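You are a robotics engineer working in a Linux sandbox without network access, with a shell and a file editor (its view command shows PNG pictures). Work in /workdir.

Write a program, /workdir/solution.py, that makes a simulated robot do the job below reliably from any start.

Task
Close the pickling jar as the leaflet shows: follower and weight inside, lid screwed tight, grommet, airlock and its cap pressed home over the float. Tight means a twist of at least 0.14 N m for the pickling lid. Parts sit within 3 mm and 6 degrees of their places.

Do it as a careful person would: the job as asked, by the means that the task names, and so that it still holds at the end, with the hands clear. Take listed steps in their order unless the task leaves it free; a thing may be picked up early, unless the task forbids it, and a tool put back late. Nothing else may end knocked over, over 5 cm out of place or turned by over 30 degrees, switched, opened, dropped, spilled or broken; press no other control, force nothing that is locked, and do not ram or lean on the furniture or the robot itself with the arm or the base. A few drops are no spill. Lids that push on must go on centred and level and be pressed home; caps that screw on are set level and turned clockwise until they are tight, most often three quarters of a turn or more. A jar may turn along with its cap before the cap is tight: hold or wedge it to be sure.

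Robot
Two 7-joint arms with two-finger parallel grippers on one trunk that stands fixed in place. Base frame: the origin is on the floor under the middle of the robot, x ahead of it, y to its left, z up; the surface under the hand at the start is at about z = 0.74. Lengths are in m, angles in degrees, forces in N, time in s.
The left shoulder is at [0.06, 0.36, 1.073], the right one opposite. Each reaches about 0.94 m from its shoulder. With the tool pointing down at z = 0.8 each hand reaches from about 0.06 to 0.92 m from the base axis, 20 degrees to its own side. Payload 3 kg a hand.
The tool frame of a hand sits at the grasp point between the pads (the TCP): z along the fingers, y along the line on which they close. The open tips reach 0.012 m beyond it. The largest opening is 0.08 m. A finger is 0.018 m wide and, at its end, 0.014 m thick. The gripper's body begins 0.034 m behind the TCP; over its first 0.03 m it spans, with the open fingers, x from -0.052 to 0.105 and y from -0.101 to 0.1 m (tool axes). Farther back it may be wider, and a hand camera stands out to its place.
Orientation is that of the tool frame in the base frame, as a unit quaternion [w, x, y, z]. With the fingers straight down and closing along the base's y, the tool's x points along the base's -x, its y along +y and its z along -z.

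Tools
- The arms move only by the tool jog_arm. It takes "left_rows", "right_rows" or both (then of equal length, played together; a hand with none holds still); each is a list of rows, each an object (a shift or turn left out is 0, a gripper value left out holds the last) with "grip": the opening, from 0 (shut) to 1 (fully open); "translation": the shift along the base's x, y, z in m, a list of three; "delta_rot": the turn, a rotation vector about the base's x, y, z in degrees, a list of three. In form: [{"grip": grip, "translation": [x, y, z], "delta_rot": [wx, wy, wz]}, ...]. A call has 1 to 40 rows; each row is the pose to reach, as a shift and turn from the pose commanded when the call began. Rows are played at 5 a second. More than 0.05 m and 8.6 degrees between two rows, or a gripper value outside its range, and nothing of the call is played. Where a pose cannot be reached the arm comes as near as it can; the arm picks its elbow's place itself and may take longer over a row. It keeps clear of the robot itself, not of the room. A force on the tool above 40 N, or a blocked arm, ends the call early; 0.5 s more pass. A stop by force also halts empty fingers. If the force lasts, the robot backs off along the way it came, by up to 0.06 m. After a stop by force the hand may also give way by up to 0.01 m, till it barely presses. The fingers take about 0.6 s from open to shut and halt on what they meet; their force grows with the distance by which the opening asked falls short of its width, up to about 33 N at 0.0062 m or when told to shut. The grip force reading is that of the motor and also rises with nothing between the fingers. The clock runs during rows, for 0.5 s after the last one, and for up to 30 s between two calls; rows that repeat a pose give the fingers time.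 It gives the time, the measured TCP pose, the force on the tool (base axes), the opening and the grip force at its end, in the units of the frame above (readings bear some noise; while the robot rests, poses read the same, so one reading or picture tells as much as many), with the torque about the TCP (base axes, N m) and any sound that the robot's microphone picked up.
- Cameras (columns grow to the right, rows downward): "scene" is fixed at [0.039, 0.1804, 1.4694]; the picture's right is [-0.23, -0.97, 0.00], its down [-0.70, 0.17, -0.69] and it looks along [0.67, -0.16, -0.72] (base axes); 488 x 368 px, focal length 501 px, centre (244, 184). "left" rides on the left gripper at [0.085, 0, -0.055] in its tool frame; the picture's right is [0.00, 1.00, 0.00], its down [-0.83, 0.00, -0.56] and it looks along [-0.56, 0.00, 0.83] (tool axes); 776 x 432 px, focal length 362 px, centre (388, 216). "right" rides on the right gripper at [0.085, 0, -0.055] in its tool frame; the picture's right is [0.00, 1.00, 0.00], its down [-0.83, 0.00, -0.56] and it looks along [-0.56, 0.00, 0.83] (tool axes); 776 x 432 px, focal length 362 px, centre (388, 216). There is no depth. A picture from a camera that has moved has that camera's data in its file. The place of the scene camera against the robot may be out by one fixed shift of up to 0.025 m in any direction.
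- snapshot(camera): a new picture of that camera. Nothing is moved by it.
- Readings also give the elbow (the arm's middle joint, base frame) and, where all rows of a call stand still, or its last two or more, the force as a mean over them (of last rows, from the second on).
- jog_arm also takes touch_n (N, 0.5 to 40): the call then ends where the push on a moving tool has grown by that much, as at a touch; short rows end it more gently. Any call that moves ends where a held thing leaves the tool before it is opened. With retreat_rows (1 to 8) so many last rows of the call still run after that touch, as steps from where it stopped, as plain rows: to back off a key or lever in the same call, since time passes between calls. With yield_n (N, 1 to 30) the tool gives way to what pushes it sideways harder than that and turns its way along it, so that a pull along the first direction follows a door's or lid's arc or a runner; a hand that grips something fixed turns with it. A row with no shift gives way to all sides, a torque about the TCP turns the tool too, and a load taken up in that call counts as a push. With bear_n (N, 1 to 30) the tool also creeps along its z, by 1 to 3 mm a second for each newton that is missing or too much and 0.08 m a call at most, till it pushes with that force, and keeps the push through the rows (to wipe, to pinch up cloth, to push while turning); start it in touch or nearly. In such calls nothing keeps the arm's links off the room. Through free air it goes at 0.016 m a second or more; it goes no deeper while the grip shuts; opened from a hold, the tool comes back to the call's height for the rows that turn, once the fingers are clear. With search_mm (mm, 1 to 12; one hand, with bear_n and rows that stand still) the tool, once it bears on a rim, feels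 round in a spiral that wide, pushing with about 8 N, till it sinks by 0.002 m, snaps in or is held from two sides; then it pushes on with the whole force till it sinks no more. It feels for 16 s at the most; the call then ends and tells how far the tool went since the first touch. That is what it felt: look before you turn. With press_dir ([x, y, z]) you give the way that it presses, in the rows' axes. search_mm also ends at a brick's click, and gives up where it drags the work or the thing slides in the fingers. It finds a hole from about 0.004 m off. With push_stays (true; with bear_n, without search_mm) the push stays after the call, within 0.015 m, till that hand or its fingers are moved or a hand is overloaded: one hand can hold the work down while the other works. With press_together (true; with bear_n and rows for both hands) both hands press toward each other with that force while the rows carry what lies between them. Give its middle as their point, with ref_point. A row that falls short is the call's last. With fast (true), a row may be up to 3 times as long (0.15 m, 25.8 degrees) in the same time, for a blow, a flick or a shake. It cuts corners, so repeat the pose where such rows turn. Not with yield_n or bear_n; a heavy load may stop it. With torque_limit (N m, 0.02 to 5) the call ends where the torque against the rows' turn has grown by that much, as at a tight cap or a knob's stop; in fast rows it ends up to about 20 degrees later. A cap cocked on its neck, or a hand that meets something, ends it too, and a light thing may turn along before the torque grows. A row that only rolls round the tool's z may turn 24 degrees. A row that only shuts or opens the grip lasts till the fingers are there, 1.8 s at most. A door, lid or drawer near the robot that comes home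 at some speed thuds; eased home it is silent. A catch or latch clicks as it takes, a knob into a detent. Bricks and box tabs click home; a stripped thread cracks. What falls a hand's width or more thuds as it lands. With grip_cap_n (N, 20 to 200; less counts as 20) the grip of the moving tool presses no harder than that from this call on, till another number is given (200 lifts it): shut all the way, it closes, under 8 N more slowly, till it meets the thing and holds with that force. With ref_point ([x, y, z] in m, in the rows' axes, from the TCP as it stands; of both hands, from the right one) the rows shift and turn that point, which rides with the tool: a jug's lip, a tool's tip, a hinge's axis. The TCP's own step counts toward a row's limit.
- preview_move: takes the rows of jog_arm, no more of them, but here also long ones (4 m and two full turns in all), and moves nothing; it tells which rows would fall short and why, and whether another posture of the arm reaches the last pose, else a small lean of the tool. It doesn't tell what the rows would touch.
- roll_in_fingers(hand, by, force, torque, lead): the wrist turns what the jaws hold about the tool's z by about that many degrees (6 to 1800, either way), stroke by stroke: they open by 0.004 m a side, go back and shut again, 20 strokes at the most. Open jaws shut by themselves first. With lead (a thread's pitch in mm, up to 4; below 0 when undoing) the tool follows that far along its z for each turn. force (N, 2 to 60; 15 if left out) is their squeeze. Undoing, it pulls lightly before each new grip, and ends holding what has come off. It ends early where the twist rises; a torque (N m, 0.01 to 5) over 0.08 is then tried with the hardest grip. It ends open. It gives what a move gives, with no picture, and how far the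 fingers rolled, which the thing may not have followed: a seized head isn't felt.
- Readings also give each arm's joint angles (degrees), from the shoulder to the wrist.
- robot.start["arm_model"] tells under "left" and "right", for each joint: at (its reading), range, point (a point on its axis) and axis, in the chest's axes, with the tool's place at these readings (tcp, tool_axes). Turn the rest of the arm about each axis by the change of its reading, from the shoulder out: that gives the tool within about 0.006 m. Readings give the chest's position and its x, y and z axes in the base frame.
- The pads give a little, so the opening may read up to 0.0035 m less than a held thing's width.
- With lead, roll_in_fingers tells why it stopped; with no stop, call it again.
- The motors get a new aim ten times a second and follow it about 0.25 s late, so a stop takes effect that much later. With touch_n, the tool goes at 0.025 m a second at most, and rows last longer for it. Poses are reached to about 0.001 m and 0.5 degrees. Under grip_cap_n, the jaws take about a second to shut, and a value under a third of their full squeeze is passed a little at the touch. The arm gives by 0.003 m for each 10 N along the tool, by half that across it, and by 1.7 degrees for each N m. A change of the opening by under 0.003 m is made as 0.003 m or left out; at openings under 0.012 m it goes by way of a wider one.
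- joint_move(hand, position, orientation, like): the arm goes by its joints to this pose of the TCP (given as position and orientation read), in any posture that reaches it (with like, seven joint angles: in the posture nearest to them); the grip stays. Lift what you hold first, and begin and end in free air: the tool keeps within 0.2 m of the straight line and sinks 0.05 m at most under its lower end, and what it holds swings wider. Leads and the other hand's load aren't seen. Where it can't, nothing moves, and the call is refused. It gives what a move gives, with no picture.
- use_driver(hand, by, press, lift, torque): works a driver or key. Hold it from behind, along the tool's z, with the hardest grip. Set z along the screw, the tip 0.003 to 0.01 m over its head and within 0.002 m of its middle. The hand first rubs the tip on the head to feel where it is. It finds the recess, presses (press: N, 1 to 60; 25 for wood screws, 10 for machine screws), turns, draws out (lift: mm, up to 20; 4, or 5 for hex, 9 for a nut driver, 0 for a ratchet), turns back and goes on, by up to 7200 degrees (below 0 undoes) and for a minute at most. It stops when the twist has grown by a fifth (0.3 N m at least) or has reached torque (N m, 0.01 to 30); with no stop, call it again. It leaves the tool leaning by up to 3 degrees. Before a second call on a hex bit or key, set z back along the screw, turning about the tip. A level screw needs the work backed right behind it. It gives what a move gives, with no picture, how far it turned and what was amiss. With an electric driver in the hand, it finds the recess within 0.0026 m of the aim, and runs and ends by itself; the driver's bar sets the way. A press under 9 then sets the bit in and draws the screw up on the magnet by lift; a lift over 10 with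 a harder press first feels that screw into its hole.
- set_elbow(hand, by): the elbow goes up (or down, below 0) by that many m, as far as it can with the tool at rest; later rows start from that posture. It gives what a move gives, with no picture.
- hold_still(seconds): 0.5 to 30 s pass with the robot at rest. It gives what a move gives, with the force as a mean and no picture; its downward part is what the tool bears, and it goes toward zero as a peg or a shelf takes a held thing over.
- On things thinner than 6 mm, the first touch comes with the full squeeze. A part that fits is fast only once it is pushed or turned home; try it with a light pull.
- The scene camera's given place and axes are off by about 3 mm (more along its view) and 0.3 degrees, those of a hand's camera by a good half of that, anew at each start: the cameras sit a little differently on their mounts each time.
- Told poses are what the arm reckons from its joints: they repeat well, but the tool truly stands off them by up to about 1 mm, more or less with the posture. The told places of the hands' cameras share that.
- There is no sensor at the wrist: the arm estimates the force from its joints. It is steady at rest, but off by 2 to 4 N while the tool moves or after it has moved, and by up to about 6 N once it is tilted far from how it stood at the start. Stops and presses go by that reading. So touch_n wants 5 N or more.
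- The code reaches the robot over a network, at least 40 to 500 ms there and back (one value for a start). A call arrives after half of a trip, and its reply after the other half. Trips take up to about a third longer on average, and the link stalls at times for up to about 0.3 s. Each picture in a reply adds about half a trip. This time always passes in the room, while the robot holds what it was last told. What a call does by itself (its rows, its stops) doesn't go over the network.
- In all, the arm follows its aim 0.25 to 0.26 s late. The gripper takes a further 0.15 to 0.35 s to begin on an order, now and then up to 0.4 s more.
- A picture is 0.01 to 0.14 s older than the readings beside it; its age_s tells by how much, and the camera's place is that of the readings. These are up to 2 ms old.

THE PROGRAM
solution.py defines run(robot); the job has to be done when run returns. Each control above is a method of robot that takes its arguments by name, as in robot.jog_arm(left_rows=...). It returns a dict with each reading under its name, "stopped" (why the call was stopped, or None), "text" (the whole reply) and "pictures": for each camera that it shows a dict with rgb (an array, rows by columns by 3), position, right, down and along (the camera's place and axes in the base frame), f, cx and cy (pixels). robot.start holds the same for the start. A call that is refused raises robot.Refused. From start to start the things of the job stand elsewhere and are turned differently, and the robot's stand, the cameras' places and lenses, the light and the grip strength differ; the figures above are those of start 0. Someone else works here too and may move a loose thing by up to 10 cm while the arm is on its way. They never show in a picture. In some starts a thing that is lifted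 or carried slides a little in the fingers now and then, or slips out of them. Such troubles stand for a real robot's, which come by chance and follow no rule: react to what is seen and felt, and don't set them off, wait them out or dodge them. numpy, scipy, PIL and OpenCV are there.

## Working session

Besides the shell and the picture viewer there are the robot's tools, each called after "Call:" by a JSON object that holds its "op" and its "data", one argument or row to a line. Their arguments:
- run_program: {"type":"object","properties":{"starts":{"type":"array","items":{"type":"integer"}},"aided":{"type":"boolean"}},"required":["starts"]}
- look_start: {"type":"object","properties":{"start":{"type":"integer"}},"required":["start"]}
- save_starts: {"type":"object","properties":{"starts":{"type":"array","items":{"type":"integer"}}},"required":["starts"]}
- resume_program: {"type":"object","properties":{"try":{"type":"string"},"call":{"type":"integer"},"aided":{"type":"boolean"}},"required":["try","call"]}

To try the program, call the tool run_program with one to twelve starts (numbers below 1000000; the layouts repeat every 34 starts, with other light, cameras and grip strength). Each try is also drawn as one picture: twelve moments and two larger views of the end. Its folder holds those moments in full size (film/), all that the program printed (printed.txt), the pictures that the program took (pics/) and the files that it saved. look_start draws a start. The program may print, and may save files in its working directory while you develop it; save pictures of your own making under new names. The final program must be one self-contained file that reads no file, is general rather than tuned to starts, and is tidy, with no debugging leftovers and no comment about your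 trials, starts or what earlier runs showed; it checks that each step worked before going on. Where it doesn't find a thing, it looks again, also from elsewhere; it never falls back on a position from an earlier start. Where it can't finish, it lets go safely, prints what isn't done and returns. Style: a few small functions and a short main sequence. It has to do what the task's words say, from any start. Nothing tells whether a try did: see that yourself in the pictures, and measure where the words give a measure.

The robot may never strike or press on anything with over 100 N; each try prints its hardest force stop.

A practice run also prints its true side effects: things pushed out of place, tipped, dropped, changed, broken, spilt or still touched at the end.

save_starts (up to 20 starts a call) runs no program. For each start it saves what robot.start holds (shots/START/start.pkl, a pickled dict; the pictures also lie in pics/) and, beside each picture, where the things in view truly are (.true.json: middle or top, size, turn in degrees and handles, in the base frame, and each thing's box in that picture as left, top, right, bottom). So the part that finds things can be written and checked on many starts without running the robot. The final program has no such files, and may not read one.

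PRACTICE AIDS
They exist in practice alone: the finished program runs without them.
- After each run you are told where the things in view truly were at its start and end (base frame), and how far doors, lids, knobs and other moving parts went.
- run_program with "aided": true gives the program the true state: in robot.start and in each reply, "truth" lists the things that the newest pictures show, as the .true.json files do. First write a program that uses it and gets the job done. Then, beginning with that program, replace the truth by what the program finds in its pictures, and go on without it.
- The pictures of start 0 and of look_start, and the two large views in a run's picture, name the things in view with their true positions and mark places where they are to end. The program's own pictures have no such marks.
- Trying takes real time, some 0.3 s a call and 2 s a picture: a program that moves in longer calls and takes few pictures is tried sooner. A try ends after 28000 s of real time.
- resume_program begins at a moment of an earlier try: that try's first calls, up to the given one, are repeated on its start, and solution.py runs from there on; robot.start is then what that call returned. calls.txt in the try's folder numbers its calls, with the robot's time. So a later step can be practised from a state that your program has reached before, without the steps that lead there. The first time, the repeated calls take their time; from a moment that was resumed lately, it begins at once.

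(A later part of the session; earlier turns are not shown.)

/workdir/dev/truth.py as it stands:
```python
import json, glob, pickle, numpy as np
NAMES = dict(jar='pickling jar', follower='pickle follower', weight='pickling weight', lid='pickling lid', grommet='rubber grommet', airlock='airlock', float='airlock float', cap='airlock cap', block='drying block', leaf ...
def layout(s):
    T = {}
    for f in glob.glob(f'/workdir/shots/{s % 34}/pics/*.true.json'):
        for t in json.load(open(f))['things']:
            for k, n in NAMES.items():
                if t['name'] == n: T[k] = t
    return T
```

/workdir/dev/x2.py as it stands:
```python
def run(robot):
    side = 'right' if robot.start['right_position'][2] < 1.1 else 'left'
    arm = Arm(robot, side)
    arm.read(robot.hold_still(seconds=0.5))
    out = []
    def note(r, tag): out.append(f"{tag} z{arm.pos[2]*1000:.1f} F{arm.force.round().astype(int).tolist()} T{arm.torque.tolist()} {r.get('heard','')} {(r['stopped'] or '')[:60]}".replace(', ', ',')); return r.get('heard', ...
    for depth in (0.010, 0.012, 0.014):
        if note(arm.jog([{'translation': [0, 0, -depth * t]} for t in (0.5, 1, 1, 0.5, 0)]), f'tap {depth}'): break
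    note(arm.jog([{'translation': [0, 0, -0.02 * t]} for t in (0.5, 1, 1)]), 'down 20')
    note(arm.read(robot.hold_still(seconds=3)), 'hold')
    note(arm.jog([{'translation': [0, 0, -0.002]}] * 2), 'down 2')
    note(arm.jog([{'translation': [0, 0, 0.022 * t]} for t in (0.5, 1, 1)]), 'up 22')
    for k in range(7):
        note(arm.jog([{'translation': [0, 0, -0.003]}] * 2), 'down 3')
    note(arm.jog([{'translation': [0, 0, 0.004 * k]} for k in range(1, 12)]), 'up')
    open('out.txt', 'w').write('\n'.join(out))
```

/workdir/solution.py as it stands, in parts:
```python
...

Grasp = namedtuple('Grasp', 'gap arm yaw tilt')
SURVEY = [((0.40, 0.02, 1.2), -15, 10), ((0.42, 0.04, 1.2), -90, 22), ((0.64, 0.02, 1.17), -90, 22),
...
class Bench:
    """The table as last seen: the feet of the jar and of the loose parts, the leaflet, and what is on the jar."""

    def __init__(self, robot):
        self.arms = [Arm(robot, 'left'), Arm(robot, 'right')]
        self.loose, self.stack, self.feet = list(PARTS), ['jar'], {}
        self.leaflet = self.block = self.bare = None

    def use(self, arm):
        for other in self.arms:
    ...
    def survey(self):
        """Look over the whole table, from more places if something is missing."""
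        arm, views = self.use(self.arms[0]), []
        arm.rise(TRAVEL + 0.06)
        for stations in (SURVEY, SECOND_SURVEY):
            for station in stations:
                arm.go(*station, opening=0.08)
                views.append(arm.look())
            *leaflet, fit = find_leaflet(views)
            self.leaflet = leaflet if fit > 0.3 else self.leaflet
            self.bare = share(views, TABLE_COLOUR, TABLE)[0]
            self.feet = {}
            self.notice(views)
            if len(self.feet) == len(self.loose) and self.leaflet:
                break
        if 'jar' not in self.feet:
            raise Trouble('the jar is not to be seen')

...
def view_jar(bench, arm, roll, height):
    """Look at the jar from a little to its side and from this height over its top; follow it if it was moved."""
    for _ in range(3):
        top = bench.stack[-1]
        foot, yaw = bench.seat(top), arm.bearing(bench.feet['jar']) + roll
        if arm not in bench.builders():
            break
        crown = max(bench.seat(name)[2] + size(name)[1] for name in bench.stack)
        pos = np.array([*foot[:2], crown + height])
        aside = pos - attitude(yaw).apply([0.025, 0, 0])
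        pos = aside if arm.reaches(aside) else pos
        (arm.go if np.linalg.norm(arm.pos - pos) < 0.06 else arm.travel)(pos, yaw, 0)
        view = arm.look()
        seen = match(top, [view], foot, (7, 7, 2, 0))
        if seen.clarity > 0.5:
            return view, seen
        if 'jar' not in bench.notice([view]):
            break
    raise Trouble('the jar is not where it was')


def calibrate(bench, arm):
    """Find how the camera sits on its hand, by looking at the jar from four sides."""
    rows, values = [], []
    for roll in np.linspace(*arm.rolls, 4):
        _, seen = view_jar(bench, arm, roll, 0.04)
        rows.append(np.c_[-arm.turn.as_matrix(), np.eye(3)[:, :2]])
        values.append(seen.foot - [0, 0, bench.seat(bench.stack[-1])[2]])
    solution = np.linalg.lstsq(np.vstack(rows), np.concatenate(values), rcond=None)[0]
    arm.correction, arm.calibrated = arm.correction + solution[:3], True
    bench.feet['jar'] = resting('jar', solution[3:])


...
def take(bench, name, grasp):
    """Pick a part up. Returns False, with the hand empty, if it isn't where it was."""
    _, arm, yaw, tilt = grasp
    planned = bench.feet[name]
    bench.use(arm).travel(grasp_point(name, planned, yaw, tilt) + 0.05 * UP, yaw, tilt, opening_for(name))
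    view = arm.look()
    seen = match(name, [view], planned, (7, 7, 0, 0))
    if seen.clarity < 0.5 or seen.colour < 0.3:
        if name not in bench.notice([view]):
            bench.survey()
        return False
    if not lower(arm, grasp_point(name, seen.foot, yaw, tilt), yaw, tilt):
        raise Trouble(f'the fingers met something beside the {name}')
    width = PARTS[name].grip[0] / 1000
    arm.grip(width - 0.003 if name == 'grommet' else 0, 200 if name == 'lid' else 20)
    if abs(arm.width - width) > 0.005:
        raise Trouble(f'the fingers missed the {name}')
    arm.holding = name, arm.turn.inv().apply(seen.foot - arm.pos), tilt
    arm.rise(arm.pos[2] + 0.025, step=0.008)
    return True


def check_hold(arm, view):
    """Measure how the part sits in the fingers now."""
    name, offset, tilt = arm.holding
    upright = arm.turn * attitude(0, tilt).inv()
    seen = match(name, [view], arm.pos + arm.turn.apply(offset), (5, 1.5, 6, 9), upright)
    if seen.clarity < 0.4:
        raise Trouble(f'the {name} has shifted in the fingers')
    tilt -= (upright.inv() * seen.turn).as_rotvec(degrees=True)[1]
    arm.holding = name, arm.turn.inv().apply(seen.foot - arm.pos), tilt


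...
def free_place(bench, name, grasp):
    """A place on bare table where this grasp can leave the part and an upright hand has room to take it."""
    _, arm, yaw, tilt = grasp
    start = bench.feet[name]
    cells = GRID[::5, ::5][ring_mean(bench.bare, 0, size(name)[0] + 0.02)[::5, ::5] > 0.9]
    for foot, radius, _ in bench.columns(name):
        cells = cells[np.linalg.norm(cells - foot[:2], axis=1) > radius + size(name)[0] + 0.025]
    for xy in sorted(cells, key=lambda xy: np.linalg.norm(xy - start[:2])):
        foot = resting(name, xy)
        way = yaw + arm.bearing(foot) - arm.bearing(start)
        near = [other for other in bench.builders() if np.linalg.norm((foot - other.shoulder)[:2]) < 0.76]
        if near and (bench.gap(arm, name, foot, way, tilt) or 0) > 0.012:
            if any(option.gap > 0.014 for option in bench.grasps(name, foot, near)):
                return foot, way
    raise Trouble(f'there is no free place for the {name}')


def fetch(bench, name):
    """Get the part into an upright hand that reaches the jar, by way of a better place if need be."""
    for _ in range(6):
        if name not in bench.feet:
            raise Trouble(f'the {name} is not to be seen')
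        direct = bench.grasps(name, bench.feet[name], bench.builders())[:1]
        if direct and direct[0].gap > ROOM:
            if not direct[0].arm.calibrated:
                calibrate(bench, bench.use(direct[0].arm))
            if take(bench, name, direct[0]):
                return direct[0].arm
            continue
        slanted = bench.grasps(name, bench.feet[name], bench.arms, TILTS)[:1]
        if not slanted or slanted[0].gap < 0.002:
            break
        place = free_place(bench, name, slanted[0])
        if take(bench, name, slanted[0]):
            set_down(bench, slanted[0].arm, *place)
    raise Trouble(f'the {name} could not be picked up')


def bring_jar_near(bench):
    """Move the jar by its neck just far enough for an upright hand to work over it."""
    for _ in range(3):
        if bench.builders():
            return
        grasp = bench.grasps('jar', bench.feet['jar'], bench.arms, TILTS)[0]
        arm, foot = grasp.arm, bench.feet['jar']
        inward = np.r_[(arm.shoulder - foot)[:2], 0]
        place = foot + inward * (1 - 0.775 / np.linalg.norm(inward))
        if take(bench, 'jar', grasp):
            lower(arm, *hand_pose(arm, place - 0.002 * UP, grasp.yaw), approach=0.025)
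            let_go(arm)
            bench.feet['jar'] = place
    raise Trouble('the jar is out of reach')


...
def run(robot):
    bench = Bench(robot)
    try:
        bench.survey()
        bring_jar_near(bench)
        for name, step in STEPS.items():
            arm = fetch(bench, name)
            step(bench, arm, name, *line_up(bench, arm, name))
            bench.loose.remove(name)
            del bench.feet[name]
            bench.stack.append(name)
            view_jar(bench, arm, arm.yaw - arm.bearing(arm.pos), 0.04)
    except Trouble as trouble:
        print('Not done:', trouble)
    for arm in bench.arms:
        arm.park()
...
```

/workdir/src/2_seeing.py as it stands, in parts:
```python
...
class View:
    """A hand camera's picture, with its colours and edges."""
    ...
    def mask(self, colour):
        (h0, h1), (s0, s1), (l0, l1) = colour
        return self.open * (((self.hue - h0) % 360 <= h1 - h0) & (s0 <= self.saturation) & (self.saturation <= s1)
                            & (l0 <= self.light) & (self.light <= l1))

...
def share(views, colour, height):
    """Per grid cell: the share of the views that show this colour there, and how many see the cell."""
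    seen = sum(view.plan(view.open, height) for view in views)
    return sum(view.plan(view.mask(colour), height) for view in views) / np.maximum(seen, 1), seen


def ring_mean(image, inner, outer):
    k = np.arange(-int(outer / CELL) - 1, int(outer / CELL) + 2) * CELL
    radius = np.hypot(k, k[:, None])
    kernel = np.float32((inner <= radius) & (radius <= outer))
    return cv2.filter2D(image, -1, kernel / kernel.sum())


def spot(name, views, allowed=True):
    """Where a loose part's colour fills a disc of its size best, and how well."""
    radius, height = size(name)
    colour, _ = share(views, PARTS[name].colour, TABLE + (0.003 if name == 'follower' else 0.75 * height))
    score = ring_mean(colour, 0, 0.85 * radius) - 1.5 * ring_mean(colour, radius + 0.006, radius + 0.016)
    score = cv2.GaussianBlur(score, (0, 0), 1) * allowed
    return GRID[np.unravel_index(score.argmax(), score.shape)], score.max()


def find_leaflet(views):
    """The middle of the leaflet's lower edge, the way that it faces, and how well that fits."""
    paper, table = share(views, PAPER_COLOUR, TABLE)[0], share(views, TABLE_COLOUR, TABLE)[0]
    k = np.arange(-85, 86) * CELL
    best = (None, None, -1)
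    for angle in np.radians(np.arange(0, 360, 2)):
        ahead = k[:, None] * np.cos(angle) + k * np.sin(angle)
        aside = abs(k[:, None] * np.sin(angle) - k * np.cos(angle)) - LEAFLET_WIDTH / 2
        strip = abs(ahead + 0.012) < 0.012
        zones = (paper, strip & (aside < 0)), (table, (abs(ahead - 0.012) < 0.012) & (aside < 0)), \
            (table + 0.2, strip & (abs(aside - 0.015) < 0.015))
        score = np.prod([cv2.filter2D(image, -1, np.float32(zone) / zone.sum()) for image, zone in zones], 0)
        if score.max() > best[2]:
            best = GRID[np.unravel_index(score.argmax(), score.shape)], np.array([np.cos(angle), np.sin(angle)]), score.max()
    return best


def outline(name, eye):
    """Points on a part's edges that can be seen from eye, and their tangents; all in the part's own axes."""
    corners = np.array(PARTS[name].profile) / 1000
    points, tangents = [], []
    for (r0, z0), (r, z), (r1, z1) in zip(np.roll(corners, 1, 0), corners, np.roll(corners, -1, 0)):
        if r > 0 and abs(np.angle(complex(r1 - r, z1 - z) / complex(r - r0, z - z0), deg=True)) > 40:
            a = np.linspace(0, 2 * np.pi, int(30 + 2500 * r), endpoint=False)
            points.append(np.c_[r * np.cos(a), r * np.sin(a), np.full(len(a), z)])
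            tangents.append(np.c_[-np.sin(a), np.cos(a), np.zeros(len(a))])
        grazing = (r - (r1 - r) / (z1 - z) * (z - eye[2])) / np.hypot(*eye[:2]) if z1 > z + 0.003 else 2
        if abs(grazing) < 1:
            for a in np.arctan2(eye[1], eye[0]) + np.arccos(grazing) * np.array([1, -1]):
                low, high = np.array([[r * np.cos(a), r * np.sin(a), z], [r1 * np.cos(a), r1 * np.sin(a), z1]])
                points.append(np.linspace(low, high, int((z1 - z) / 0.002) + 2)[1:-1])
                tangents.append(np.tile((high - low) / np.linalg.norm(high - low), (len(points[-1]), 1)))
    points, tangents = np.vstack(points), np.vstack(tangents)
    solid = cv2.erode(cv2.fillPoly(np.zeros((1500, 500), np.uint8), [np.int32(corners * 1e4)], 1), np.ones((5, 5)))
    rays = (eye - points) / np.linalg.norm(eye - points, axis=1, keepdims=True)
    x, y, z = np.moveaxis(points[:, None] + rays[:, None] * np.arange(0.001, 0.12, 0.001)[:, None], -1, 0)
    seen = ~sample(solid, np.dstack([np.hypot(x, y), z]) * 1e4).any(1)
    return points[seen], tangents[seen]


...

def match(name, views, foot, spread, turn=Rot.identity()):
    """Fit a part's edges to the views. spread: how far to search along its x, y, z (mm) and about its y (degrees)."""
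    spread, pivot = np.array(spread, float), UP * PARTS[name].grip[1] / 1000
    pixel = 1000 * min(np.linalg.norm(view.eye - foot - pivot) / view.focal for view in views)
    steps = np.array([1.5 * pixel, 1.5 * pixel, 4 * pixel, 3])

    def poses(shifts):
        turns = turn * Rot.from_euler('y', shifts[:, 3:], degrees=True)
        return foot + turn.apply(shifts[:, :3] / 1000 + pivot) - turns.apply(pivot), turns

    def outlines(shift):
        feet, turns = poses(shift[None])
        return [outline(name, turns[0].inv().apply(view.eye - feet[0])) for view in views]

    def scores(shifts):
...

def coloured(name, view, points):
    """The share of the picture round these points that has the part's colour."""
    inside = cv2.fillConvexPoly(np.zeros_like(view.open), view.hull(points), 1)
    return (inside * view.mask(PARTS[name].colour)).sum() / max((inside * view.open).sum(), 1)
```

```bash
cd /workdir; cp -r src src_old; 
cat > src/1_facts.py <<'E'
"""Close the pickling jar: follower, weight, lid, grommet, airlock, float and cap, in the leaflet's order."""
import copy
from collections import namedtuple
from itertools import product

import cv2
import numpy as np
from scipy.optimize import minimize
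from scipy.spatial.transform import Rotation as Rot

TABLE = 0.74
TRAVEL = 1.03
UP = np.array([0.0, 0.0, 1.0])

# Every part is a solid of revolution; lengths in this table are in mm.
# profile: its (radius, height) corners. colour: ranges of hue, saturation and brightness against the table.
# grip: its width, and the height at which it is held. base: the part that it is lined up with.
# mouth, seat: the height of its foot over the table as it begins to go in, and when it is in place.
Part = namedtuple('Part', 'profile colour grip base mouth seat')
PARTS = dict(
    jar=Part([(0, 0), (42, 2), (42, 89), (40.5, 93), (38.4, 96.6), (33, 101.5), (27, 105.5), (27.05, 140),
              (23.65, 140), (23.65, 108), (0, 108)],
             ((20, 52), (0.13, 9), (-9, 9)), (57.5, 131), None, 0, 0),
    follower=Part([(0, 0), (21, 0), (21.85, 3.2), (6, 3.2), (6, 28.5), (4.5, 30), (0, 30)],
                  ((-180, 180), (0, 0.06), (0.05, 9)), (12, 26), 'jar', 140, 108),
    weight=Part([(6.7, 0), (19, 0), (21, 2), (21, 16), (19, 18), (8.7, 18), (6.7, 16)],
                ((172, 195), (0.13, 9), (-9, 9)), (42, 16), 'follower', 140, 111.3),
    lid=Part([(8, 0), (30.7, 0), (30, 16.3), (12.2, 16.3), (12, 22.1), (8.7, 22.1), (8, 14)],
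             ((152, 174), (0.13, 9), (-9, 0.1)), (62, 12), 'jar', 140, 127),
    grommet=Part([(4.5, 0), (7, 0), (8, 1), (8, 8), (13.05, 8), (13.05, 17), (12, 18), (6, 18), (4.5, 16.5)],
                 ((-52, -22), (0.42, 9), (-9, 9)), (26, 16), 'lid', 149, 141),
    airlock=Part([(0, 0), (4.5, 0), (4.5, 16.2), (17, 16.2), (17, 66), (14.5, 66), (14.5, 19), (4, 19), (4, 57),
                  (3, 58), (0, 58)],
                 ((115, 170), (0.045, 0.22), (0, 9)), (34, 54), 'lid', 159, 143),
    float=Part([(0, 0), (10.08, 0), (10.08, 29), (9, 30), (0, 30)],
               ((-100, -65), (0.45, 9), (-9, 9)), (20, 28), 'airlock', 209, 174),
    cap=Part([(0, 0), (20.5, 0), (20.5, 11.5), (19.5, 12.5), (0, 12.5)],
             ((-18, 12), (0.45, 9), (-9, 9)), (41, 11), 'airlock', 209, 200))
ORDER = list(PARTS)
PUSH_FITS = ['grommet', 'airlock', 'cap']
BLOCK_RADIUS, BLOCK_HEIGHT, BLOCK_FLOOR = 0.043, 0.02, 0.004  # the block that the airlock stands in
LEAFLET_WIDTH, LEAFLET_HEIGHT, LEAFLET_LEAN = 0.42, 0.265, 30
TABLE_COLOUR = ((55, 85), (0.17, 0.34), (-9, 9))
PAPER_COLOUR = ((-180, 180), (0, 0.08), (-0.1, 9))

# The stretch of table that is searched, as a grid of cells.
CELL = 0.003
GRID = np.stack(np.meshgrid(np.arange(0.18, 1.06, CELL), np.arange(-0.5, 0.5, CELL), indexing='ij'), -1)


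class Trouble(Exception):
    """A step did not work."""


def size(name):
    """A part's radius and height in m."""
    return np.max(PARTS[name].profile, 0) / 1000


def entry(name):
    """How far a part goes in, from the mouth to its seat."""
    return (PARTS[name].mouth - PARTS[name].seat) / 1000


def resting(name, xy):
    """The foot of a loose thing at this place on the table."""
    return np.array([*xy[:2], TABLE + (BLOCK_FLOOR if name == 'airlock' else 0)])


def apart(a, b):
    """The distance between places, seen from above."""
    return np.linalg.norm(a[..., :2] - b[..., :2], axis=-1)


def unit(vector):
    return vector / np.linalg.norm(vector)


E
python3 - <<'P'
s=open('/workdir/src/2_seeing.py').read()
s=s.replace('''def spot(name, views, allowed=True):
    """Where a loose part's colour fills a disc of its size best, and how well."""
    radius, height = size(name)
    colour, _ = share(views, PARTS[name].colour, TABLE + (0.003 if name == 'follower' else 0.75 * height))
''','''def spot(name, views, level, allowed):
    """Where the colour of a part with its foot at this level fills a disc of its size best, and how well."""
    radius, height = size(name)
    colour = share(views, PARTS[name].colour, level + (0.003 if name == 'follower' else 0.75 * height))
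''')
s=s.replace('''    """Per grid cell: the share of the views that show this colour there, and how many see the cell."""
    seen = sum(view.plan(view.open, height) for view in views)
    return sum(view.plan(view.mask(colour), height) for view in views) / np.maximum(seen, 1), seen
''','''    """Per grid cell at this height: the share of the views that show this colour there."""
    seen = sum(view.plan(view.open, height) for view in views)
    return sum(view.plan(view.mask(colour), height) for view in views) / np.maximum(seen, 1)
''')
s=s.replace('''def find_leaflet(views):
    """The middle of the leaflet's lower edge, the way that it faces, and how well that fits."""
    paper, table = share(views, PAPER_COLOUR, TABLE)[0], share(views, TABLE_COLOUR, TABLE)[0]
    k = np.arange(-85, 86) * CELL
    best = (None, None, -1)
''','''def find_table(views):
    """Per grid cell: how far it lies inside the table's edge."""
    bare = cv2.erode(np.uint8(share(views, TABLE_COLOUR, TABLE) > 0.5), np.ones((5, 5)))
    patches, _ = cv2.findContours(bare, cv2.RETR_EXTERNAL, cv2.CHAIN_APPROX_SIMPLE)
    if not patches:
        raise Trouble('the table is not to be seen')
    top = cv2.fillConvexPoly(np.zeros_like(bare), cv2.convexHull(max(patches, key=cv2.contourArea)), 1)
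    return cv2.distanceTransform(np.pad(top, 1), cv2.DIST_L2, 3)[1:-1, 1:-1] * CELL


def find_leaflet(views):
    """The middle of the leaflet's lower edge and the way that it faces, or None."""
    paper, table = share(views, PAPER_COLOUR, TABLE), share(views, TABLE_COLOUR, TABLE)
    k = np.arange(-85, 86) * CELL
    leaflet, best = None, 0.3
''')
s=s.replace('''        if score.max() > best[2]:
            best = GRID[np.unravel_index(score.argmax(), score.shape)], np.array([np.cos(angle), np.sin(angle)]), score.max()
    return best
''','''        if score.max() > best:
            edge, best = peak(score)
            leaflet = edge, np.array([np.cos(angle), np.sin(angle)])
    return leaflet
''')
s=s.replace('''    score = cv2.GaussianBlur(score, (0, 0), 1) * allowed
    return GRID[np.unravel_index(score.argmax(), score.shape)], score.max()
''','''    return peak(cv2.GaussianBlur(score, (0, 0), 1) * allowed)
''')
s=s.replace('''def ring_mean(''','''def peak(score):
    return GRID[np.unravel_index(score.argmax(), score.shape)], score.max()


def ring_mean(''')
s=s.replace('''def match(name, views, foot, spread, turn=Rot.identity()):
    """Fit a part's edges to the views. spread: how far to search along its x, y, z (mm) and about its y (degrees)."""''','''def match(name, views, foot, spread, turn=Rot.identity(), squeeze=1.0):
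    """Fit a part's edges to the views, searching by spread along its x, y, z (mm) and about its y (degrees)."""''')
s=s.replace('''    steps = np.array([1.5 * pixel, 1.5 * pixel, 4 * pixel, 3])
''','''    steps, oval = np.array([1.5 * pixel, 1.5 * pixel, 2.5 * pixel, 3]), np.array([squeeze ** -0.3, squeeze, 1])
''')
s=s.replace('''        return [outline(name, turns[0].inv().apply(view.eye - feet[0])) for view in views]
''','''        return [oval * outline(name, turns[0].inv().apply(view.eye - feet[0]) / oval) for view in views]
''')
s=s.replace('''    return points[seen], tangents[seen]
''','''    return np.array([points[seen], tangents[seen]])
''')
s=s.replace('''def coloured(''','''def likeliest(usual, other):
    """Of two fits the usual one, unless the other is clearly better."""
    return other if other.clarity > usual.clarity + 0.15 else usual


def coloured(''')
open('/workdir/src/2_seeing.py','w').write(s.rstrip()+'\n\n\n')
P
cat > src/3_moving.py <<'E'
# ---------------------------------------------------------------- moving

def attitude(yaw, tilt=0.0):
    """The tool pointing down, its camera looking along yaw; tilt raises the camera's side."""
    return Rot.from_euler('yz', [180 + tilt, yaw], degrees=True)


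def box(x, y, z, step=0.012):
    sides = [np.linspace(low, high, int((high - low) / step) + 2) for low, high in (x, y, z)]
    return np.stack(np.meshgrid(*sides), -1).reshape(-1, 3)


@cache
def fingers(opening):
    """Points on the fingers in tool axes: tip and shank of each."""
    half = opening / 2
    tip = box((-0.01, 0.01), (half, half + 0.015), (-0.006, 0.013))
    shank = np.vstack([tip[tip[:, 2] < 0], box((-0.012, 0.012), (half + 0.005, half + 0.034), (-0.034, -0.028))])
    return [piece * [1, side, 1] for side in (1, -1) for piece in (tip, shank)]


PAD, TIP = 0.0035, 0.0125  # the pads' middle and the finger tips, beyond the TCP
HAND = np.vstack([box((-0.023, 0.023), (-0.104, 0.104), (-0.045, -0.034)),
                  box((-0.034, 0.034), (-0.104, 0.104), (-0.125, -0.07), 0.02),
                  box((-0.054, -0.03), (-0.015, 0.015), (-0.082, -0.044), 0.02),
                  box((0.074, 0.112), (-0.015, 0.015), (-0.084, -0.047), 0.02)])
UPPER_ARM, FOREARM, STRETCH = 0.327, 0.393, 0.717

# A thing in the fingers: its foot in tool axes, the tool's tilt that sets it upright, and where it came from.
Hold = namedtuple('Hold', 'name offset tilt origin')


class Arm:
    """One arm: its readings, its moves and its camera."""

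    def __init__(self, robot, side):
        start, model = robot.start, robot.start['arm_model'][side]
        self.robot, self.side = robot, side
        self.shoulder = np.array(start['chest position']) + np.array(model['point'][1]) @ start['chest axes']
        self.sense = np.sign(model['axis'][6][2])
        self.rolls = np.sort(self.sense * np.array(model['range'][6])) + [20, -20]
        self.sideways = 90 * np.sign(self.rolls.sum())
        self.correction, self.calibrated, self.hold, self.snaps = np.zeros(3), False, None, 0
        self.read(start)

    def bearing(self, point):
        return np.degrees(np.arctan2(point[1] - self.shoulder[1], point[0] - self.shoulder[0]))

    def read(self, reply):
        self.pos, self.twist = np.array(reply[self.side + '_position']), reply[self.side + '_wrist_torque'][2]
        self.width = reply[self.side + '_width']
        self.turn = Rot.from_quat(np.roll(reply[self.side + '_orientation'], -1))
        x, y, _ = self.turn.as_matrix().T
        wound = self.bearing(self.pos) + self.sense * reply[self.side + '_joint angles'][6]
        self.yaw = wound + (np.degrees(np.arctan2(-y[0], y[1])) - wound + 180) % 360 - 180
        self.tilt = np.degrees(np.arcsin(x[2]))

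    def ask(self, control, **arguments):
        """Call the robot. Keeps count of the push fits that are heard to snap home or to pop apart."""
        try:
            reply = getattr(self.robot, control)(**arguments)
        except self.robot.Refused as refusal:
            raise Trouble(refusal) from refusal
        self.read(reply)
        heard = reply.get('heard') or ''
        self.snaps += heard.count('snap') - heard.count('pop')
        if self.hold and 'left the tool' in (reply['stopped'] or ''):
            name, self.hold = self.hold.name, None
            raise Trouble(f'the {name} slipped out of the fingers')
        return reply

    def jog(self, rows, **options):
        """Play rows. Returns why they were stopped, if they were."""
        return self.ask('jog_arm', **{self.side + '_rows': rows}, **options)['stopped']

    def move(self, pos, yaw=None, tilt=None, opening=None, step=0.03, dwell=0, **options):
        """Go straight to a pose. Returns why the move was stopped, if it was."""
        begin = np.array([self.yaw, self.tilt])
        turn = np.array([0 if yaw is None else yaw - self.yaw, 0 if tilt is None else tilt - self.tilt])
        shift = np.array(pos) - self.pos
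        count = int(max(np.linalg.norm(shift) / step, np.linalg.norm(turn) / 7.5)) + 1
        if count + dwell > 40:
            return (self.move(self.pos + shift / 2, *(begin + turn / 2), opening, step, **options)
                    or self.move(pos, *(begin + turn), opening, step, dwell, **options))
        grip = {} if opening is None else {'grip': min(opening / 0.08, 1.0)}
        rows = [{'translation': list(t * shift), **grip,
                 'delta_rot': list((attitude(*(begin + t * turn)) * self.turn.inv()).as_rotvec(degrees=True))}
                for t in np.arange(1, count + 1) / count]
        return self.jog(rows + rows[-1:] * dwell, **options)

    def go(self, *pose, **options):
        """A move that must not meet anything."""
        if self.move(*pose, **options):
            raise Trouble(f'the {self.side} hand met something on its way')

    def rise(self, height, **options):
        if self.pos[2] < height - 0.005:
            self.go([*self.pos[:2], height], **options)

    def travel(self, pos, yaw, tilt=0.0, opening=None):
        """Go up, across and warily down to a pose. A short way above the jar's height needs no climb."""
        short = apart(pos, self.pos) < 0.06 and min(pos[2], self.pos[2]) > TABLE + size('jar')[1]
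        height = max(pos[2], self.pos[2] if short else TRAVEL)
        self.rise(height)
        self.go([*pos[:2], height], yaw, tilt, opening)
        if pos[2] < height - 0.002:
            self.go(pos, yaw, tilt, step=0.02, touch_n=15)

    def lower(self, pos, yaw, tilt, approach=0.012):
        """Come down in shrinking steps, each of which takes out the error of the last. True if it got there."""
        for height in (approach, 0.5 * approach, 0.2 * approach, 0):
            if self.move(pos + UP * height, yaw, tilt, step=0.005, touch_n=7):
                return False
        return np.linalg.norm(self.pos - pos) < 0.004

    def park(self):
        home = self.shoulder + [0.19, 0.06 * np.sign(self.shoulder[1]), 0.23]
        if np.linalg.norm(self.pos - home) > 0.02:
            self.rise(TRAVEL + 0.06)
            self.go(home, 0, 0)

    def grip(self, opening, force=200):
        self.jog([{'grip': min(opening / 0.08, 1.0)}] * 2, grip_cap_n=force)

    def let_go(self):
        self.hold = None
        self.grip(self.width + 0.014)
        self.rise(self.pos[2] + 0.035, step=0.008)

    def placing(self, foot, yaw):
        """The pose in which the held thing stands upright at this foot."""
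        return foot - attitude(yaw, self.hold.tilt).apply(self.hold.offset), yaw, self.hold.tilt

    def look(self):
        self.ask('hold_still', seconds=0.5)
        picture = self.ask('snapshot', camera=self.side)['pictures'][self.side]
        hidden = [self.pos + self.turn.apply(piece) for piece in fingers(self.width)]
        return View(picture, self.turn.apply(self.correction), hidden)

    def joints(self, pos, along):
        """The wrist and the raised elbow for a tool that points along this way."""
        hub, elbow = pos - 0.207 * along, self.shoulder
        for _ in range(2):
            wrist = hub + 0.088 * unit(elbow - hub - along * ((elbow - hub) @ along))
            way, span = unit(self.shoulder - wrist), np.linalg.norm(self.shoulder - wrist)
            ahead = min((FOREARM ** 2 - UPPER_ARM ** 2 + span ** 2) / (2 * span), FOREARM)
            elbow = wrist + ahead * way + unit(UP - way * way[2]) * np.sqrt(FOREARM ** 2 - ahead ** 2)
        return wrist, elbow

    def slack(self, pos, along=-UP):
        """How much farther the arm could stretch, at this pose and on the way down to it."""
        wrists = [self.joints(np.array([*pos[:2], z]), along)[0] for z in (pos[2], TRAVEL)]
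        return STRETCH - np.linalg.norm(wrists - self.shoulder, axis=1).max()

    def balls(self, pos, along):
        """Middles and radii of balls that fill the wrist and the forearm, which bulge on the inner side."""
        wrist, elbow = self.joints(pos, along)
        back = unit(elbow - wrist)
        inner = unit(np.cross(back, along)) * np.sign(self.shoulder[1])
        middles = [pos - 0.15 * along, pos - 0.207 * along, wrist + 0.04 * inner, wrist + 0.08 * inner,
                   wrist + 0.06 * back + 0.085 * inner, wrist + 0.12 * back + 0.085 * inner]
        return np.vstack([middles, np.linspace(wrist, elbow, 9)]), np.r_[0.05, 0.05, 0.06, 0.06, 0.045, 0.045, [0.065] * 9]


E
sed -i 's/^from itertools import product/from functools import cache\nfrom itertools import product/' src/1_facts.py
cat > src/4_bench.py <<'E'
# ---------------------------------------------------------------- knowing where things are, and planning

ROOM = 0.005  # the room that a hand should have on all sides
TILTS = (0, 12, 22, 30, 38, -15)
STATIONS = ([((0.40, 0.02, 1.2), -15, 10), ((0.42, 0.04, 1.2), -90, 22), ((0.64, 0.02, 1.17), -90, 22),
             ((0.62, 0.15, 1.17), -140, 15)],
            [((0.45, -0.1, 1.15), -110, 30), ((0.7, 0.15, 1.12), -60, 15), ((0.45, 0.2, 1.15), -30, 20)])
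VIVID_FIRST = ('float', 'cap', 'grommet', 'lid', 'weight', 'jar', 'airlock', 'follower')

Grasp = namedtuple('Grasp', 'gap arm yaw tilt')


def opening_for(name):
    return PARTS[name].grip[0] / 1000 + 0.016


def grasp_point(name, foot, yaw, tilt):
    """The TCP for holding an upright thing; a tilted pad is raised by what its corner dips."""
    dip = 0.009 * (np.cos(np.radians(tilt)) + abs(np.sin(np.radians(tilt))) - 1)
    return foot + UP * (PARTS[name].grip[1] / 1000 + dip) - attitude(yaw, tilt).apply(UP * PAD)


class Bench:
    """The table as last seen: the feet of the jar and of the loose parts, the leaflet, and what is on the jar."""

    def __init__(self, robot):
        self.arms = [Arm(robot, 'left'), Arm(robot, 'right')]
        self.arm, self.stack, self.feet = self.arms[0], ['jar'], {}
        self.leaflet = self.block = self.inland = None

    def use(self, arm):
        """Give the table to this arm."""
        for other in self.arms:
            if other is not arm:
                other.park()
        self.arm = arm
        return arm

    def seat(self, name):
        return self.feet['jar'] + UP * PARTS[name].seat / 1000

    def snaps(self):
        return sum(arm.snaps for arm in self.arms)

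    def survey(self):
        """Look over the whole table, from more places if something is missing."""
        held = {arm.hold.name: arm.hold.origin for arm in self.arms if arm.hold}
        wanted = [name for name in VIVID_FIRST if name not in self.stack[1:] and name not in held]
        arm, views = self.use(self.arms[0]), []
        arm.rise(TRAVEL + 0.06)
        for stations in STATIONS:
            for station in stations:
                arm.go(*station, opening=None if arm.hold else 0.08)
                views.append(arm.look())
            self.inland, self.leaflet, self.feet = find_table(views), find_leaflet(views) or self.leaflet, dict(held)
            if all([self.locate(name, views) for name in wanted]) and self.leaflet:
                break
        if 'airlock' in self.feet and 'airlock' not in held:
            self.block = resting('block', self.feet['airlock'])
        if 'jar' not in self.feet:
            raise Trouble('the jar is not to be seen')

    def locate(self, name, views, near=None):
        """Find a thing anywhere, or close to a foot, and note its place. The jar may be known by its lid."""
        lidded = name == 'jar' and 'weight' in self.stack and 'lid' not in self.feet
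        for mark, lift, play in [('lid', PARTS['lid'].seat / 1000 + 0.003, 4)] * lidded + [(name, 0, 0)]:
            foot, search, clear = near, 9, 0.48
            if near is None:
                xy, score = spot(mark, views, TABLE + lift, self.vacant())
                foot, search, clear = resting(name, xy), 22 if mark == 'jar' else 9, 0.35 if score > 0.35 else np.inf
            seen = match(mark, views, foot + UP * lift, (search, search, play, 0))
            if seen.clarity > clear and seen.colour > 0.15:
                self.feet[name] = np.array([*seen.foot[:2], foot[2]])
                return True
        return False

    def vacant(self):
        """The grid cells on which nothing is known to stand."""
        taken = [apart(GRID, foot) < size(name)[0] + 0.005 for name, foot in self.feet.items()]
        return ~np.any([*taken, self.leaflet_gap(np.dstack([GRID, np.full(GRID.shape[:2], TABLE)])) < 0.005], 0)

    def leaflet_gap(self, points):
        if not self.leaflet:
            return np.ones(points.shape[:-1])
        edge, facing = self.leaflet
        offset, height, lean = points[..., :2] - edge, points[..., 2] - TABLE, np.radians(LEAFLET_LEAN)
        return np.max([offset @ facing * np.cos(lean) + height * np.sin(lean), height - LEAFLET_HEIGHT,
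                       abs(offset @ [-facing[1], facing[0]]) - LEAFLET_WIDTH / 2], 0)

    def columns(self, name):
        """All but the named thing as upright cylinders: foot, radius, height."""
        things = [(foot, *size(other)) for other, foot in self.feet.items() if other not in (name, *self.stack)]
        if name != 'jar':
            things += [(self.feet['jar'], 0.042, 0.1), (self.feet['jar'], 0.028, 0.14)]
            things += [(self.seat(other), *size(other)) for other in self.stack[1:]]
        return things + ([] if self.block is None else [(self.block, BLOCK_RADIUS, BLOCK_HEIGHT)])

    def room(self, name, foot):
        """The room round a thing's own body at this foot."""
        gaps = [apart(foot, base) - radius for base, radius, _ in self.columns(name)]
        return min(self.leaflet_gap(foot), *gaps) - size(name)[0]

    def gap(self, name, foot, arm, yaw, tilt):
        """The least room round the hand and arm as they hold the thing there; below 0 if that can't be."""
        pos, turn = grasp_point(name, foot, yaw, tilt), attitude(yaw, tilt)
        slack = arm.slack(pos, turn.apply(UP))
        if slack < 0:
            return slack
        hand = pos + turn.apply(np.vstack([HAND, *fingers(opening_for(name))]))
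        balls, radii = arm.balls(pos, turn.apply(UP))
        points, gaps = np.vstack([hand, balls]), []
        for base, radius, height in self.columns(name):
            out, over = apart(points, base) - radius, points[:, 2] - base[2] - height
            gaps.append(np.where((out > 0) & (over > 0), np.hypot(out, over), np.maximum(out, over)))
        gaps = np.min([*gaps, self.leaflet_gap(points)], 0) - np.r_[np.zeros(len(hand)), radii]
        return min(slack, gaps.min(), hand[:len(HAND), 2].min() - TABLE)

    def grasps(self, name, foot, arms, tilts=(0,)):
        for tilt, arm in product(tilts, arms):
            for yaw in arm.bearing(foot) + np.arange(*arm.rolls, 9):
                yield Grasp(self.gap(name, foot, arm, yaw, tilt), arm, yaw, tilt)

    def best_grasp(self, name, arms, tilts=(0,)):
        """The roomiest grasp; of like ones that with the arm in use, and with the least roll and tilt."""
        def merit(grasp):
            roll = grasp.yaw - grasp.arm.bearing(self.feet[name])
            return (min(grasp.gap, 0.015) + 0.02 * min(grasp.gap, 0.04) + 0.003 * grasp.arm.calibrated
                    - 1e-5 * abs(roll) - 1e-4 * abs(grasp.tilt))
        return max(self.grasps(name, self.feet[name], arms, tilts), key=merit)

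    def builders(self, room=0.0):
        """The arms that can work over the jar with the tool upright, the one in use first."""
        arms = sorted(self.arms, key=lambda arm: arm is not self.arm)
        return [arm for arm in arms if arm.slack(self.seat('lid')) > room]

    def imagine(self, **changes):
        other = copy.copy(self)
        vars(other).update(changes)
        return other

    def hindrance(self, name, room=ROOM):
        """At a thing's turn: 0 if it can be used where it stands, 1 if it has to be moved first, else 2."""
        then = self.imagine(stack=ORDER[:max(ORDER.index(name), 1)])

        def fits(arms, tilts):
            return any(grasp.gap > room for grasp in then.grasps(name, self.feet[name], arms, tilts))

        if self.builders(room) if name == 'jar' else fits(self.builders(ROOM), (0,)):
            return 0
        return 1 if name != 'airlock' and fits(self.arms, TILTS) else 2

    def places(self, name, origin):
        """The free places for a thing, from its origin outward."""
        if name == 'airlock':
            return [resting(name, self.block)]
        cells = np.vstack([origin[:2], GRID[::5, ::5][self.inland[::5, ::5] > size(name)[0] + 0.03]])
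        cells = cells[np.argsort(apart(cells, origin))][:150 if name == 'jar' else None]
        return (resting(name, xy) for xy in cells if self.room(name, resting(name, xy)) > 2 * ROOM)

    def landing(self, name, foot, arm, yaw, tilt):
        """The yaw nearest to this one at which the arm can leave the thing at this foot, or None."""
        options = [grasp.yaw for grasp in self.grasps(name, foot, [arm], [tilt]) if grasp.gap > ROOM]
        end = min(options, key=lambda option: abs(option - yaw), default=None)
        if name == 'jar' and options:  # it is carried just over the table
            path = zip(np.linspace(self.feet[name], foot, 8)[1:], np.linspace(yaw, end, 8)[1:])
            if any(min(self.room(name, at), self.gap(name, at, arm, turn, tilt)) < ROOM for at, turn in path):
                return None
        return end

    def plan_shift(self, target):
        """A move that eases the target and hinders nothing else: the thing, its grasp, its new foot and yaw."""
        level = self.hindrance(target)
        if not level:
            return None
        levels = {name: self.hindrance(name) for name in self.feet}
        for name in sorted(self.feet, key=lambda name: (name == 'jar' != target, apart(self.feet[name], self.feet[target]))):
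            if not self.worth_moving(name, target, level):
                continue
            grasp = self.best_grasp(name, self.arms, TILTS)
            for foot in self.places(name, self.feet[name]) if grasp.gap > ROOM else ():
                moved = self.imagine(feet={**self.feet, name: foot})
                if moved.hindrance(target, 2.5 * ROOM) < level:
                    yaw = self.landing(name, foot, *grasp[1:])
                    if yaw is not None and all(moved.hindrance(other) <= levels[other] for other in levels):
                        return name, grasp, foot, yaw
        return None

    def worth_moving(self, name, target, level):
        if name == 'jar':
            return 'grommet' not in self.stack and (target == 'jar' or level == 2)
        without = self.imagine(feet={other: foot for other, foot in self.feet.items() if other != name})
        return name != 'airlock' and (name == target or without.hindrance(target, 2.5 * ROOM) < level)


E
cat > src/5_job.py <<'E'
# ---------------------------------------------------------------- taking and leaving

def take(bench, name, grasp):
    """Look at the thing from close by, grip it and lift it a little."""
    gap, arm, yaw, tilt = grasp
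    if gap < 0:
        raise Trouble(f'no hand can get at the {name}')
    bench.use(arm).travel(grasp_point(name, bench.feet[name], yaw, tilt) + 0.05 * UP, yaw, tilt, opening_for(name))
    if not bench.locate(name, [arm.look()], bench.feet[name]):
        raise Trouble(f'the {name} is not where it was')
    foot, width = bench.feet[name], PARTS[name].grip[0] / 1000
    if not arm.lower(grasp_point(name, foot, yaw, tilt), yaw, tilt):
        raise Trouble(f'the fingers did not get down to the {name}')
    arm.grip(width - 0.003 if name == 'grommet' else 0, 200 if name in ('jar', 'lid') else 20)
    if abs(arm.width - width) > 0.006:
        raise Trouble(f'the fingers missed the {name}')
    arm.hold = Hold(name, arm.turn.inv().apply(foot - arm.pos), tilt, foot)
    arm.rise(arm.pos[2] + 0.015, step=0.008)


def check_hold(arm, view):
    """Measure how the part sits in the fingers now. False if it can't be made out."""
    name, offset, tilt, _ = arm.hold
    upright = arm.turn * attitude(0, tilt).inv()
    squeeze = min((1000 * arm.width + 0.8) / PARTS[name].grip[0], 1) if name == 'grommet' else 1
    seen = likeliest(*[match(name, [view], arm.pos + arm.turn.apply(offset), (play, 1.5, 8, 9), upright, squeeze)
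                       for play in (0, 6)])
    if seen.clarity > 0.5:
        lean = (upright.inv() * seen.turn).as_rotvec(degrees=True)[1]
        arm.hold = arm.hold._replace(offset=arm.turn.inv().apply(seen.foot - arm.pos), tilt=tilt - lean)
    return seen.clarity > 0.5


def feel_in(arm, place, yaw, depth):
    """Lower the held thing till it touches; if that is on the rim of its hole, feel round. True if it went in."""
    def on_rim():
        return depth > 0 and arm.pos[2] - arm.placing(place, yaw)[0][2] > depth - 0.003

    if arm.lower(*arm.placing(place + (depth + 0.003) * UP, yaw)):
        arm.move(*arm.placing(place - 0.002 * UP, yaw), step=0.002, touch_n=6)
    if on_rim():
        arm.jog([{}] * 3, bear_n=8, search_mm=3)
    return not on_rim()


def set_down(bench, arm, foot, yaw):
    name = arm.hold.name
    if name == 'jar':
        arm.move(*arm.placing(foot + 0.015 * UP, yaw), step=0.008, touch_n=15)
    else:
        arm.travel(*arm.placing(foot + 0.04 * UP, yaw))
        check_hold(arm, arm.look())
    if not feel_in(arm, foot, yaw, BLOCK_HEIGHT - BLOCK_FLOOR if name == 'airlock' else 0):
        raise Trouble('the airlock does not go back into its block')
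    arm.let_go()
    bench.feet[name] = foot


def put_back(bench, arm):
    """Leave the held thing where it came from, or as near to there as can be."""
    name, _, tilt, origin = arm.hold
    for foot in bench.places(name, origin):
        yaw = bench.landing(name, foot, arm, arm.bearing(foot), tilt)
        if yaw is not None:
            return set_down(bench, bench.use(arm), foot, yaw)
    raise Trouble(f'there is no free place for the {name}')


def clear_way(bench):
    """Move things till an upright hand can use each of them when its turn comes."""
    for _ in range(8):
        plan = next(filter(None, (bench.plan_shift(name) for name in ORDER if name in bench.feet)), None)
        if not plan:
            break
        name, grasp, foot, yaw = plan
        take(bench, name, grasp)
        set_down(bench, grasp.arm, foot, yaw)
    if not bench.builders():
        raise Trouble('the jar is out of reach')


def recover(bench):
    """Get the hands free and look at everything anew."""
    if not bench.arm.hold:
        bench.arm.let_go()
    bench.survey()
    for arm in bench.arms:
        if arm.hold:
            put_back(bench, arm)


# ---------------------------------------------------------------- working over the jar

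def view_jar(bench, arm, name, roll):
    """A picture of the jar from a little to its side, high enough for this part to pass under the hand."""
    jar = bench.feet['jar']
    yaw, above = arm.bearing(jar) + roll, bench.seat(name) + UP * (entry(name) + size(name)[1] + 0.035)
    aside = above - attitude(yaw).apply([0.025, 0, 0])
    bench.use(arm).travel(aside if arm.slack(aside) > 0 else above, yaw, opening=None if arm.hold else 0.08)
    view = arm.look()
    if not bench.locate('jar', [view], jar):
        raise Trouble('the jar is not where it was')
    return view


def calibrate(bench, arm, name):
    """Find how the camera sits on its hand, by looking at the jar from four sides."""
    mark, rows, values = 'lid' if 'lid' in bench.stack else 'jar', [], []
    for roll in np.linspace(*arm.rolls, 4):
        view = view_jar(bench, arm, name, roll)
        rows.extend(np.c_[-arm.turn.as_matrix(), np.eye(3)[:, :2]])
        values.extend(match(mark, [view], bench.seat(mark), (4, 4, 3, 0)).foot - UP * bench.seat(mark))
    solution = np.linalg.lstsq(rows, values, rcond=None)[0]
    if abs(rows @ solution - values).max() > 0.003:
        raise Trouble('the views of the jar disagree')
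    arm.correction, arm.calibrated = solution[:3], True
    bench.feet['jar'] = resting('jar', solution[3:])


def line_up(bench, arm, name):
    """Measure the held part and its place in one picture. Returns the place."""
    view, base = view_jar(bench, arm, name, arm.sideways), PARTS[name].base
    if not check_hold(arm, view):
        raise Trouble(f'the {name} has shifted in the fingers')
    seen = match(base, [view], bench.seat(base), (4, 4, 1, 0))
    return seen.foot + bench.seat(name) - bench.seat(base)


def drop_in(arm, place, yaw, depth):
    """Lower the held part till the finger tips are just over the rim round it. True if nothing was in its way."""
    pos, yaw, tilt = arm.placing(place, yaw)
    return arm.lower(np.array([*pos[:2], place[2] + depth + TIP + 0.002]), yaw, tilt, approach=0.024)


def put_on(bench, name):
    """Fetch a part, bring it into its place as far as the fingers can follow, and let it go."""
    grasp = bench.best_grasp(name, bench.builders(ROOM) or bench.builders())
    arm = grasp.arm
    if not arm.calibrated:
        calibrate(bench, arm, name)
    take(bench, name, grasp)
    for _ in range(3):
        place = line_up(bench, arm, name)
        if (feel_in if name in FASTENING else drop_in)(arm, place, arm.yaw, entry(name)):
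            del bench.feet[name]
            return arm.let_go()
        arm.rise(arm.pos[2] + 0.03, step=0.008)
    raise Trouble(f'the {name} does not go in')


def find_on_jar(bench, arm, name):
    """The foot of a part that was left on the jar, from two sides."""
    views = [view_jar(bench, arm, name, roll) for roll in (0, arm.sideways)]
    seen = likeliest(match(name, views, bench.seat(name) + 0.002 * UP, (3, 3, 5, 0)),
                     match(name, views, bench.seat(name) + entry(name) / 2 * UP, (7, 7, 500 * entry(name) + 3, 0)))
    if seen.clarity < 0.5 or seen.colour < 0.3:
        raise Trouble(f'the {name} is not to be seen')
    return seen.foot


def felt_twist(arm):
    """The twist that the fingers hold: what the wrist's reading loses when they open."""
    held = arm.twist
    arm.grip(0.08)
    return held - arm.twist


def screw(bench, arm, name, foot):
    """One clockwise stroke, bearing down to hold the jar. True once the lid takes a firm twist twice running."""
    first, *yaws = arm.bearing(foot) + np.arange(arm.rolls[1], arm.rolls[0], -15)
    pos, firm = grasp_point(name, foot, first, 0), 0
    arm.travel(pos + 0.03 * UP, first, opening=0.08)
    if not arm.lower(pos, first, 0):
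        raise Trouble('the fingers did not get down to the lid')
    for yaw in yaws:
        if arm.width > 0.07:
            arm.grip(0)
        arm.go([*pos[:2], arm.pos[2]], yaw, 0, dwell=3, bear_n=25)
        if firm or arm.twist > 0.17:
            firm = firm + 1 if felt_twist(arm) > 0.2 else 0
        if firm == 2:
            break
    arm.let_go()
    return firm == 2


def press(bench, arm, name, foot):
    """Push on the part with the finger tips, a little harder each time. True once it has snapped home."""
    top, yaw, snaps = foot + UP * (size(name)[1] + TIP), arm.yaw, PUSH_FITS.index(name) + 1
    arm.travel(top + 0.025 * UP, yaw, opening=0.02 if name == 'airlock' else 0)
    if arm.lower(top + 0.004 * UP, yaw, 0):
        arm.move(top - 0.012 * UP, yaw, 0, step=0.002, touch_n=6)
    way = 0.12 * unit((arm.shoulder - top) * [1, 1, 0]) - UP  # a loaded hand gives outward
    for depth in np.arange(0.005, 0.024, 0.002):
        if bench.snaps() >= snaps or arm.jog([{'translation': list(t * depth * way)} for t in (0.5, 1, 1, 0.5, 0)]):
            break
    arm.rise(arm.pos[2] + 0.035, step=0.008)
    return bench.snaps() >= snaps


FASTENING = dict(lid=screw, grommet=press, airlock=press, cap=press)


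def secure(bench, name):
    """Look at a part on the jar and work on it till it is down in its seat and fast."""
    fast = name not in FASTENING
    for _ in range(7):
        arm = bench.builders()[0]
        foot = find_on_jar(bench, arm, name)
        proud = foot[2] - bench.seat(name)[2]
        if fast and proud < 0.003:
            return
        if name in FASTENING and proud < entry(name) - 0.002:
            fast = FASTENING[name](bench, arm, name, foot)
        else:
            bench.feet[name] = foot
            put_on(bench, name)
    raise Trouble(f'the {name} does not go home')


# ---------------------------------------------------------------- the job

def install(bench, name):
    """Get one part into its place, starting afresh after any trouble. True if it is there."""
    for attempt in range(8):
        try:
            if attempt or not bench.feet:
                recover(bench)
            clear_way(bench)
            if name in bench.feet:
                put_on(bench, name)
            secure(bench, name)
            bench.stack.append(name)
            return True
        except Trouble as trouble:
            print(f'Trouble with the {name}: {trouble}')
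    return False


def withdraw(bench):
    """Put down what is held and take the hands away."""
    for arm in bench.arms:
        try:
            if arm.hold:
                put_back(bench, arm)
            elif arm is bench.arm:
                arm.let_go()
            arm.park()
        except Trouble as trouble:
            print(f'The {arm.side} hand is not clear: {trouble}')


def run(robot):
    bench = Bench(robot)
    done = all(install(bench, name) for name in ORDER[1:])
    withdraw(bench)
    print('The jar is closed.' if done else 'Not done: ' + ', '.join(ORDER[len(bench.stack):]))
E
cat src/[0-9]_*.py > dev/sol.py; python3 -m py_compile dev/sol.py; cat dev/study.py | head -40
```

```text
import sys; sys.path.insert(0,'dev')
from motion import *
from truth import layout
DIA = dict(follower=0.011, weight=0.04, lid=0.062, grommet=0.026, airlock=0.034, float=0.02, cap=0.041)
GZ = dict(follower=0.772, weight=0.764, lid=0.755, grommet=0.762, airlock=0.802, float=0.776, cap=0.754)
class A:
    def __init__(s, side): s.side=side; s.shoulder=np.array([0.06,0.36 if side=='left' else -0.36,1.073])
arms=[A('left'),A('right')]
sizes=set()
for s in range(34):
    T=layout(s)
    miss=[k for k in ['jar','block','leaflet',*DIA] if k not in T]
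    if miss: print(s,'missing',miss); continue
    for k in T: sizes.add((k,tuple(T[k]['size'])))
    jar=np.array(T['jar']['centre'][:2]); leaf=(T['leaflet']['centre'][:2],T['leaflet']['yaw']+180)
    done=[]; line=f'{s:2d} jar'
    for a in arms:
        d=np.linalg.norm(jar-a.shoulder[:2])
        g=min((clearance(*b,[],leaf) if (b:=arm_points(a,np.array([*jar,0.88]),y,0,0.08)) else -1) for y in range(0,360,20))
        line+=f' {d:.2f}/{g*1000:4.0f}'
    for n in DIA:
        cols=[(*t['centre'][:2],max(t['size'][:2])/2*(1.42 if k=='block' else 1),t['foot_top_z'][1]) for k,t in T.items() if k not in (n,'leaflet',*done)]
        if 'lid' in done: cols.append((*jar,0.031,0.9))
        if 'airlock' in done: cols.append((*jar,0.02,0.95))
        p=np.array([*T[n]['centre'][:2],GZ[n]])
        line+=f' | {n[:3]}'
        for a in arms:
            r=plan_grasp(a,p,min(0.08,DIA[n]+0.02),cols,leaf)
            line+= '   --' if r is None else f' {r[1]*1000:4.0f}'
        done.append(n)
    print(line)
print(sorted(sizes))
```

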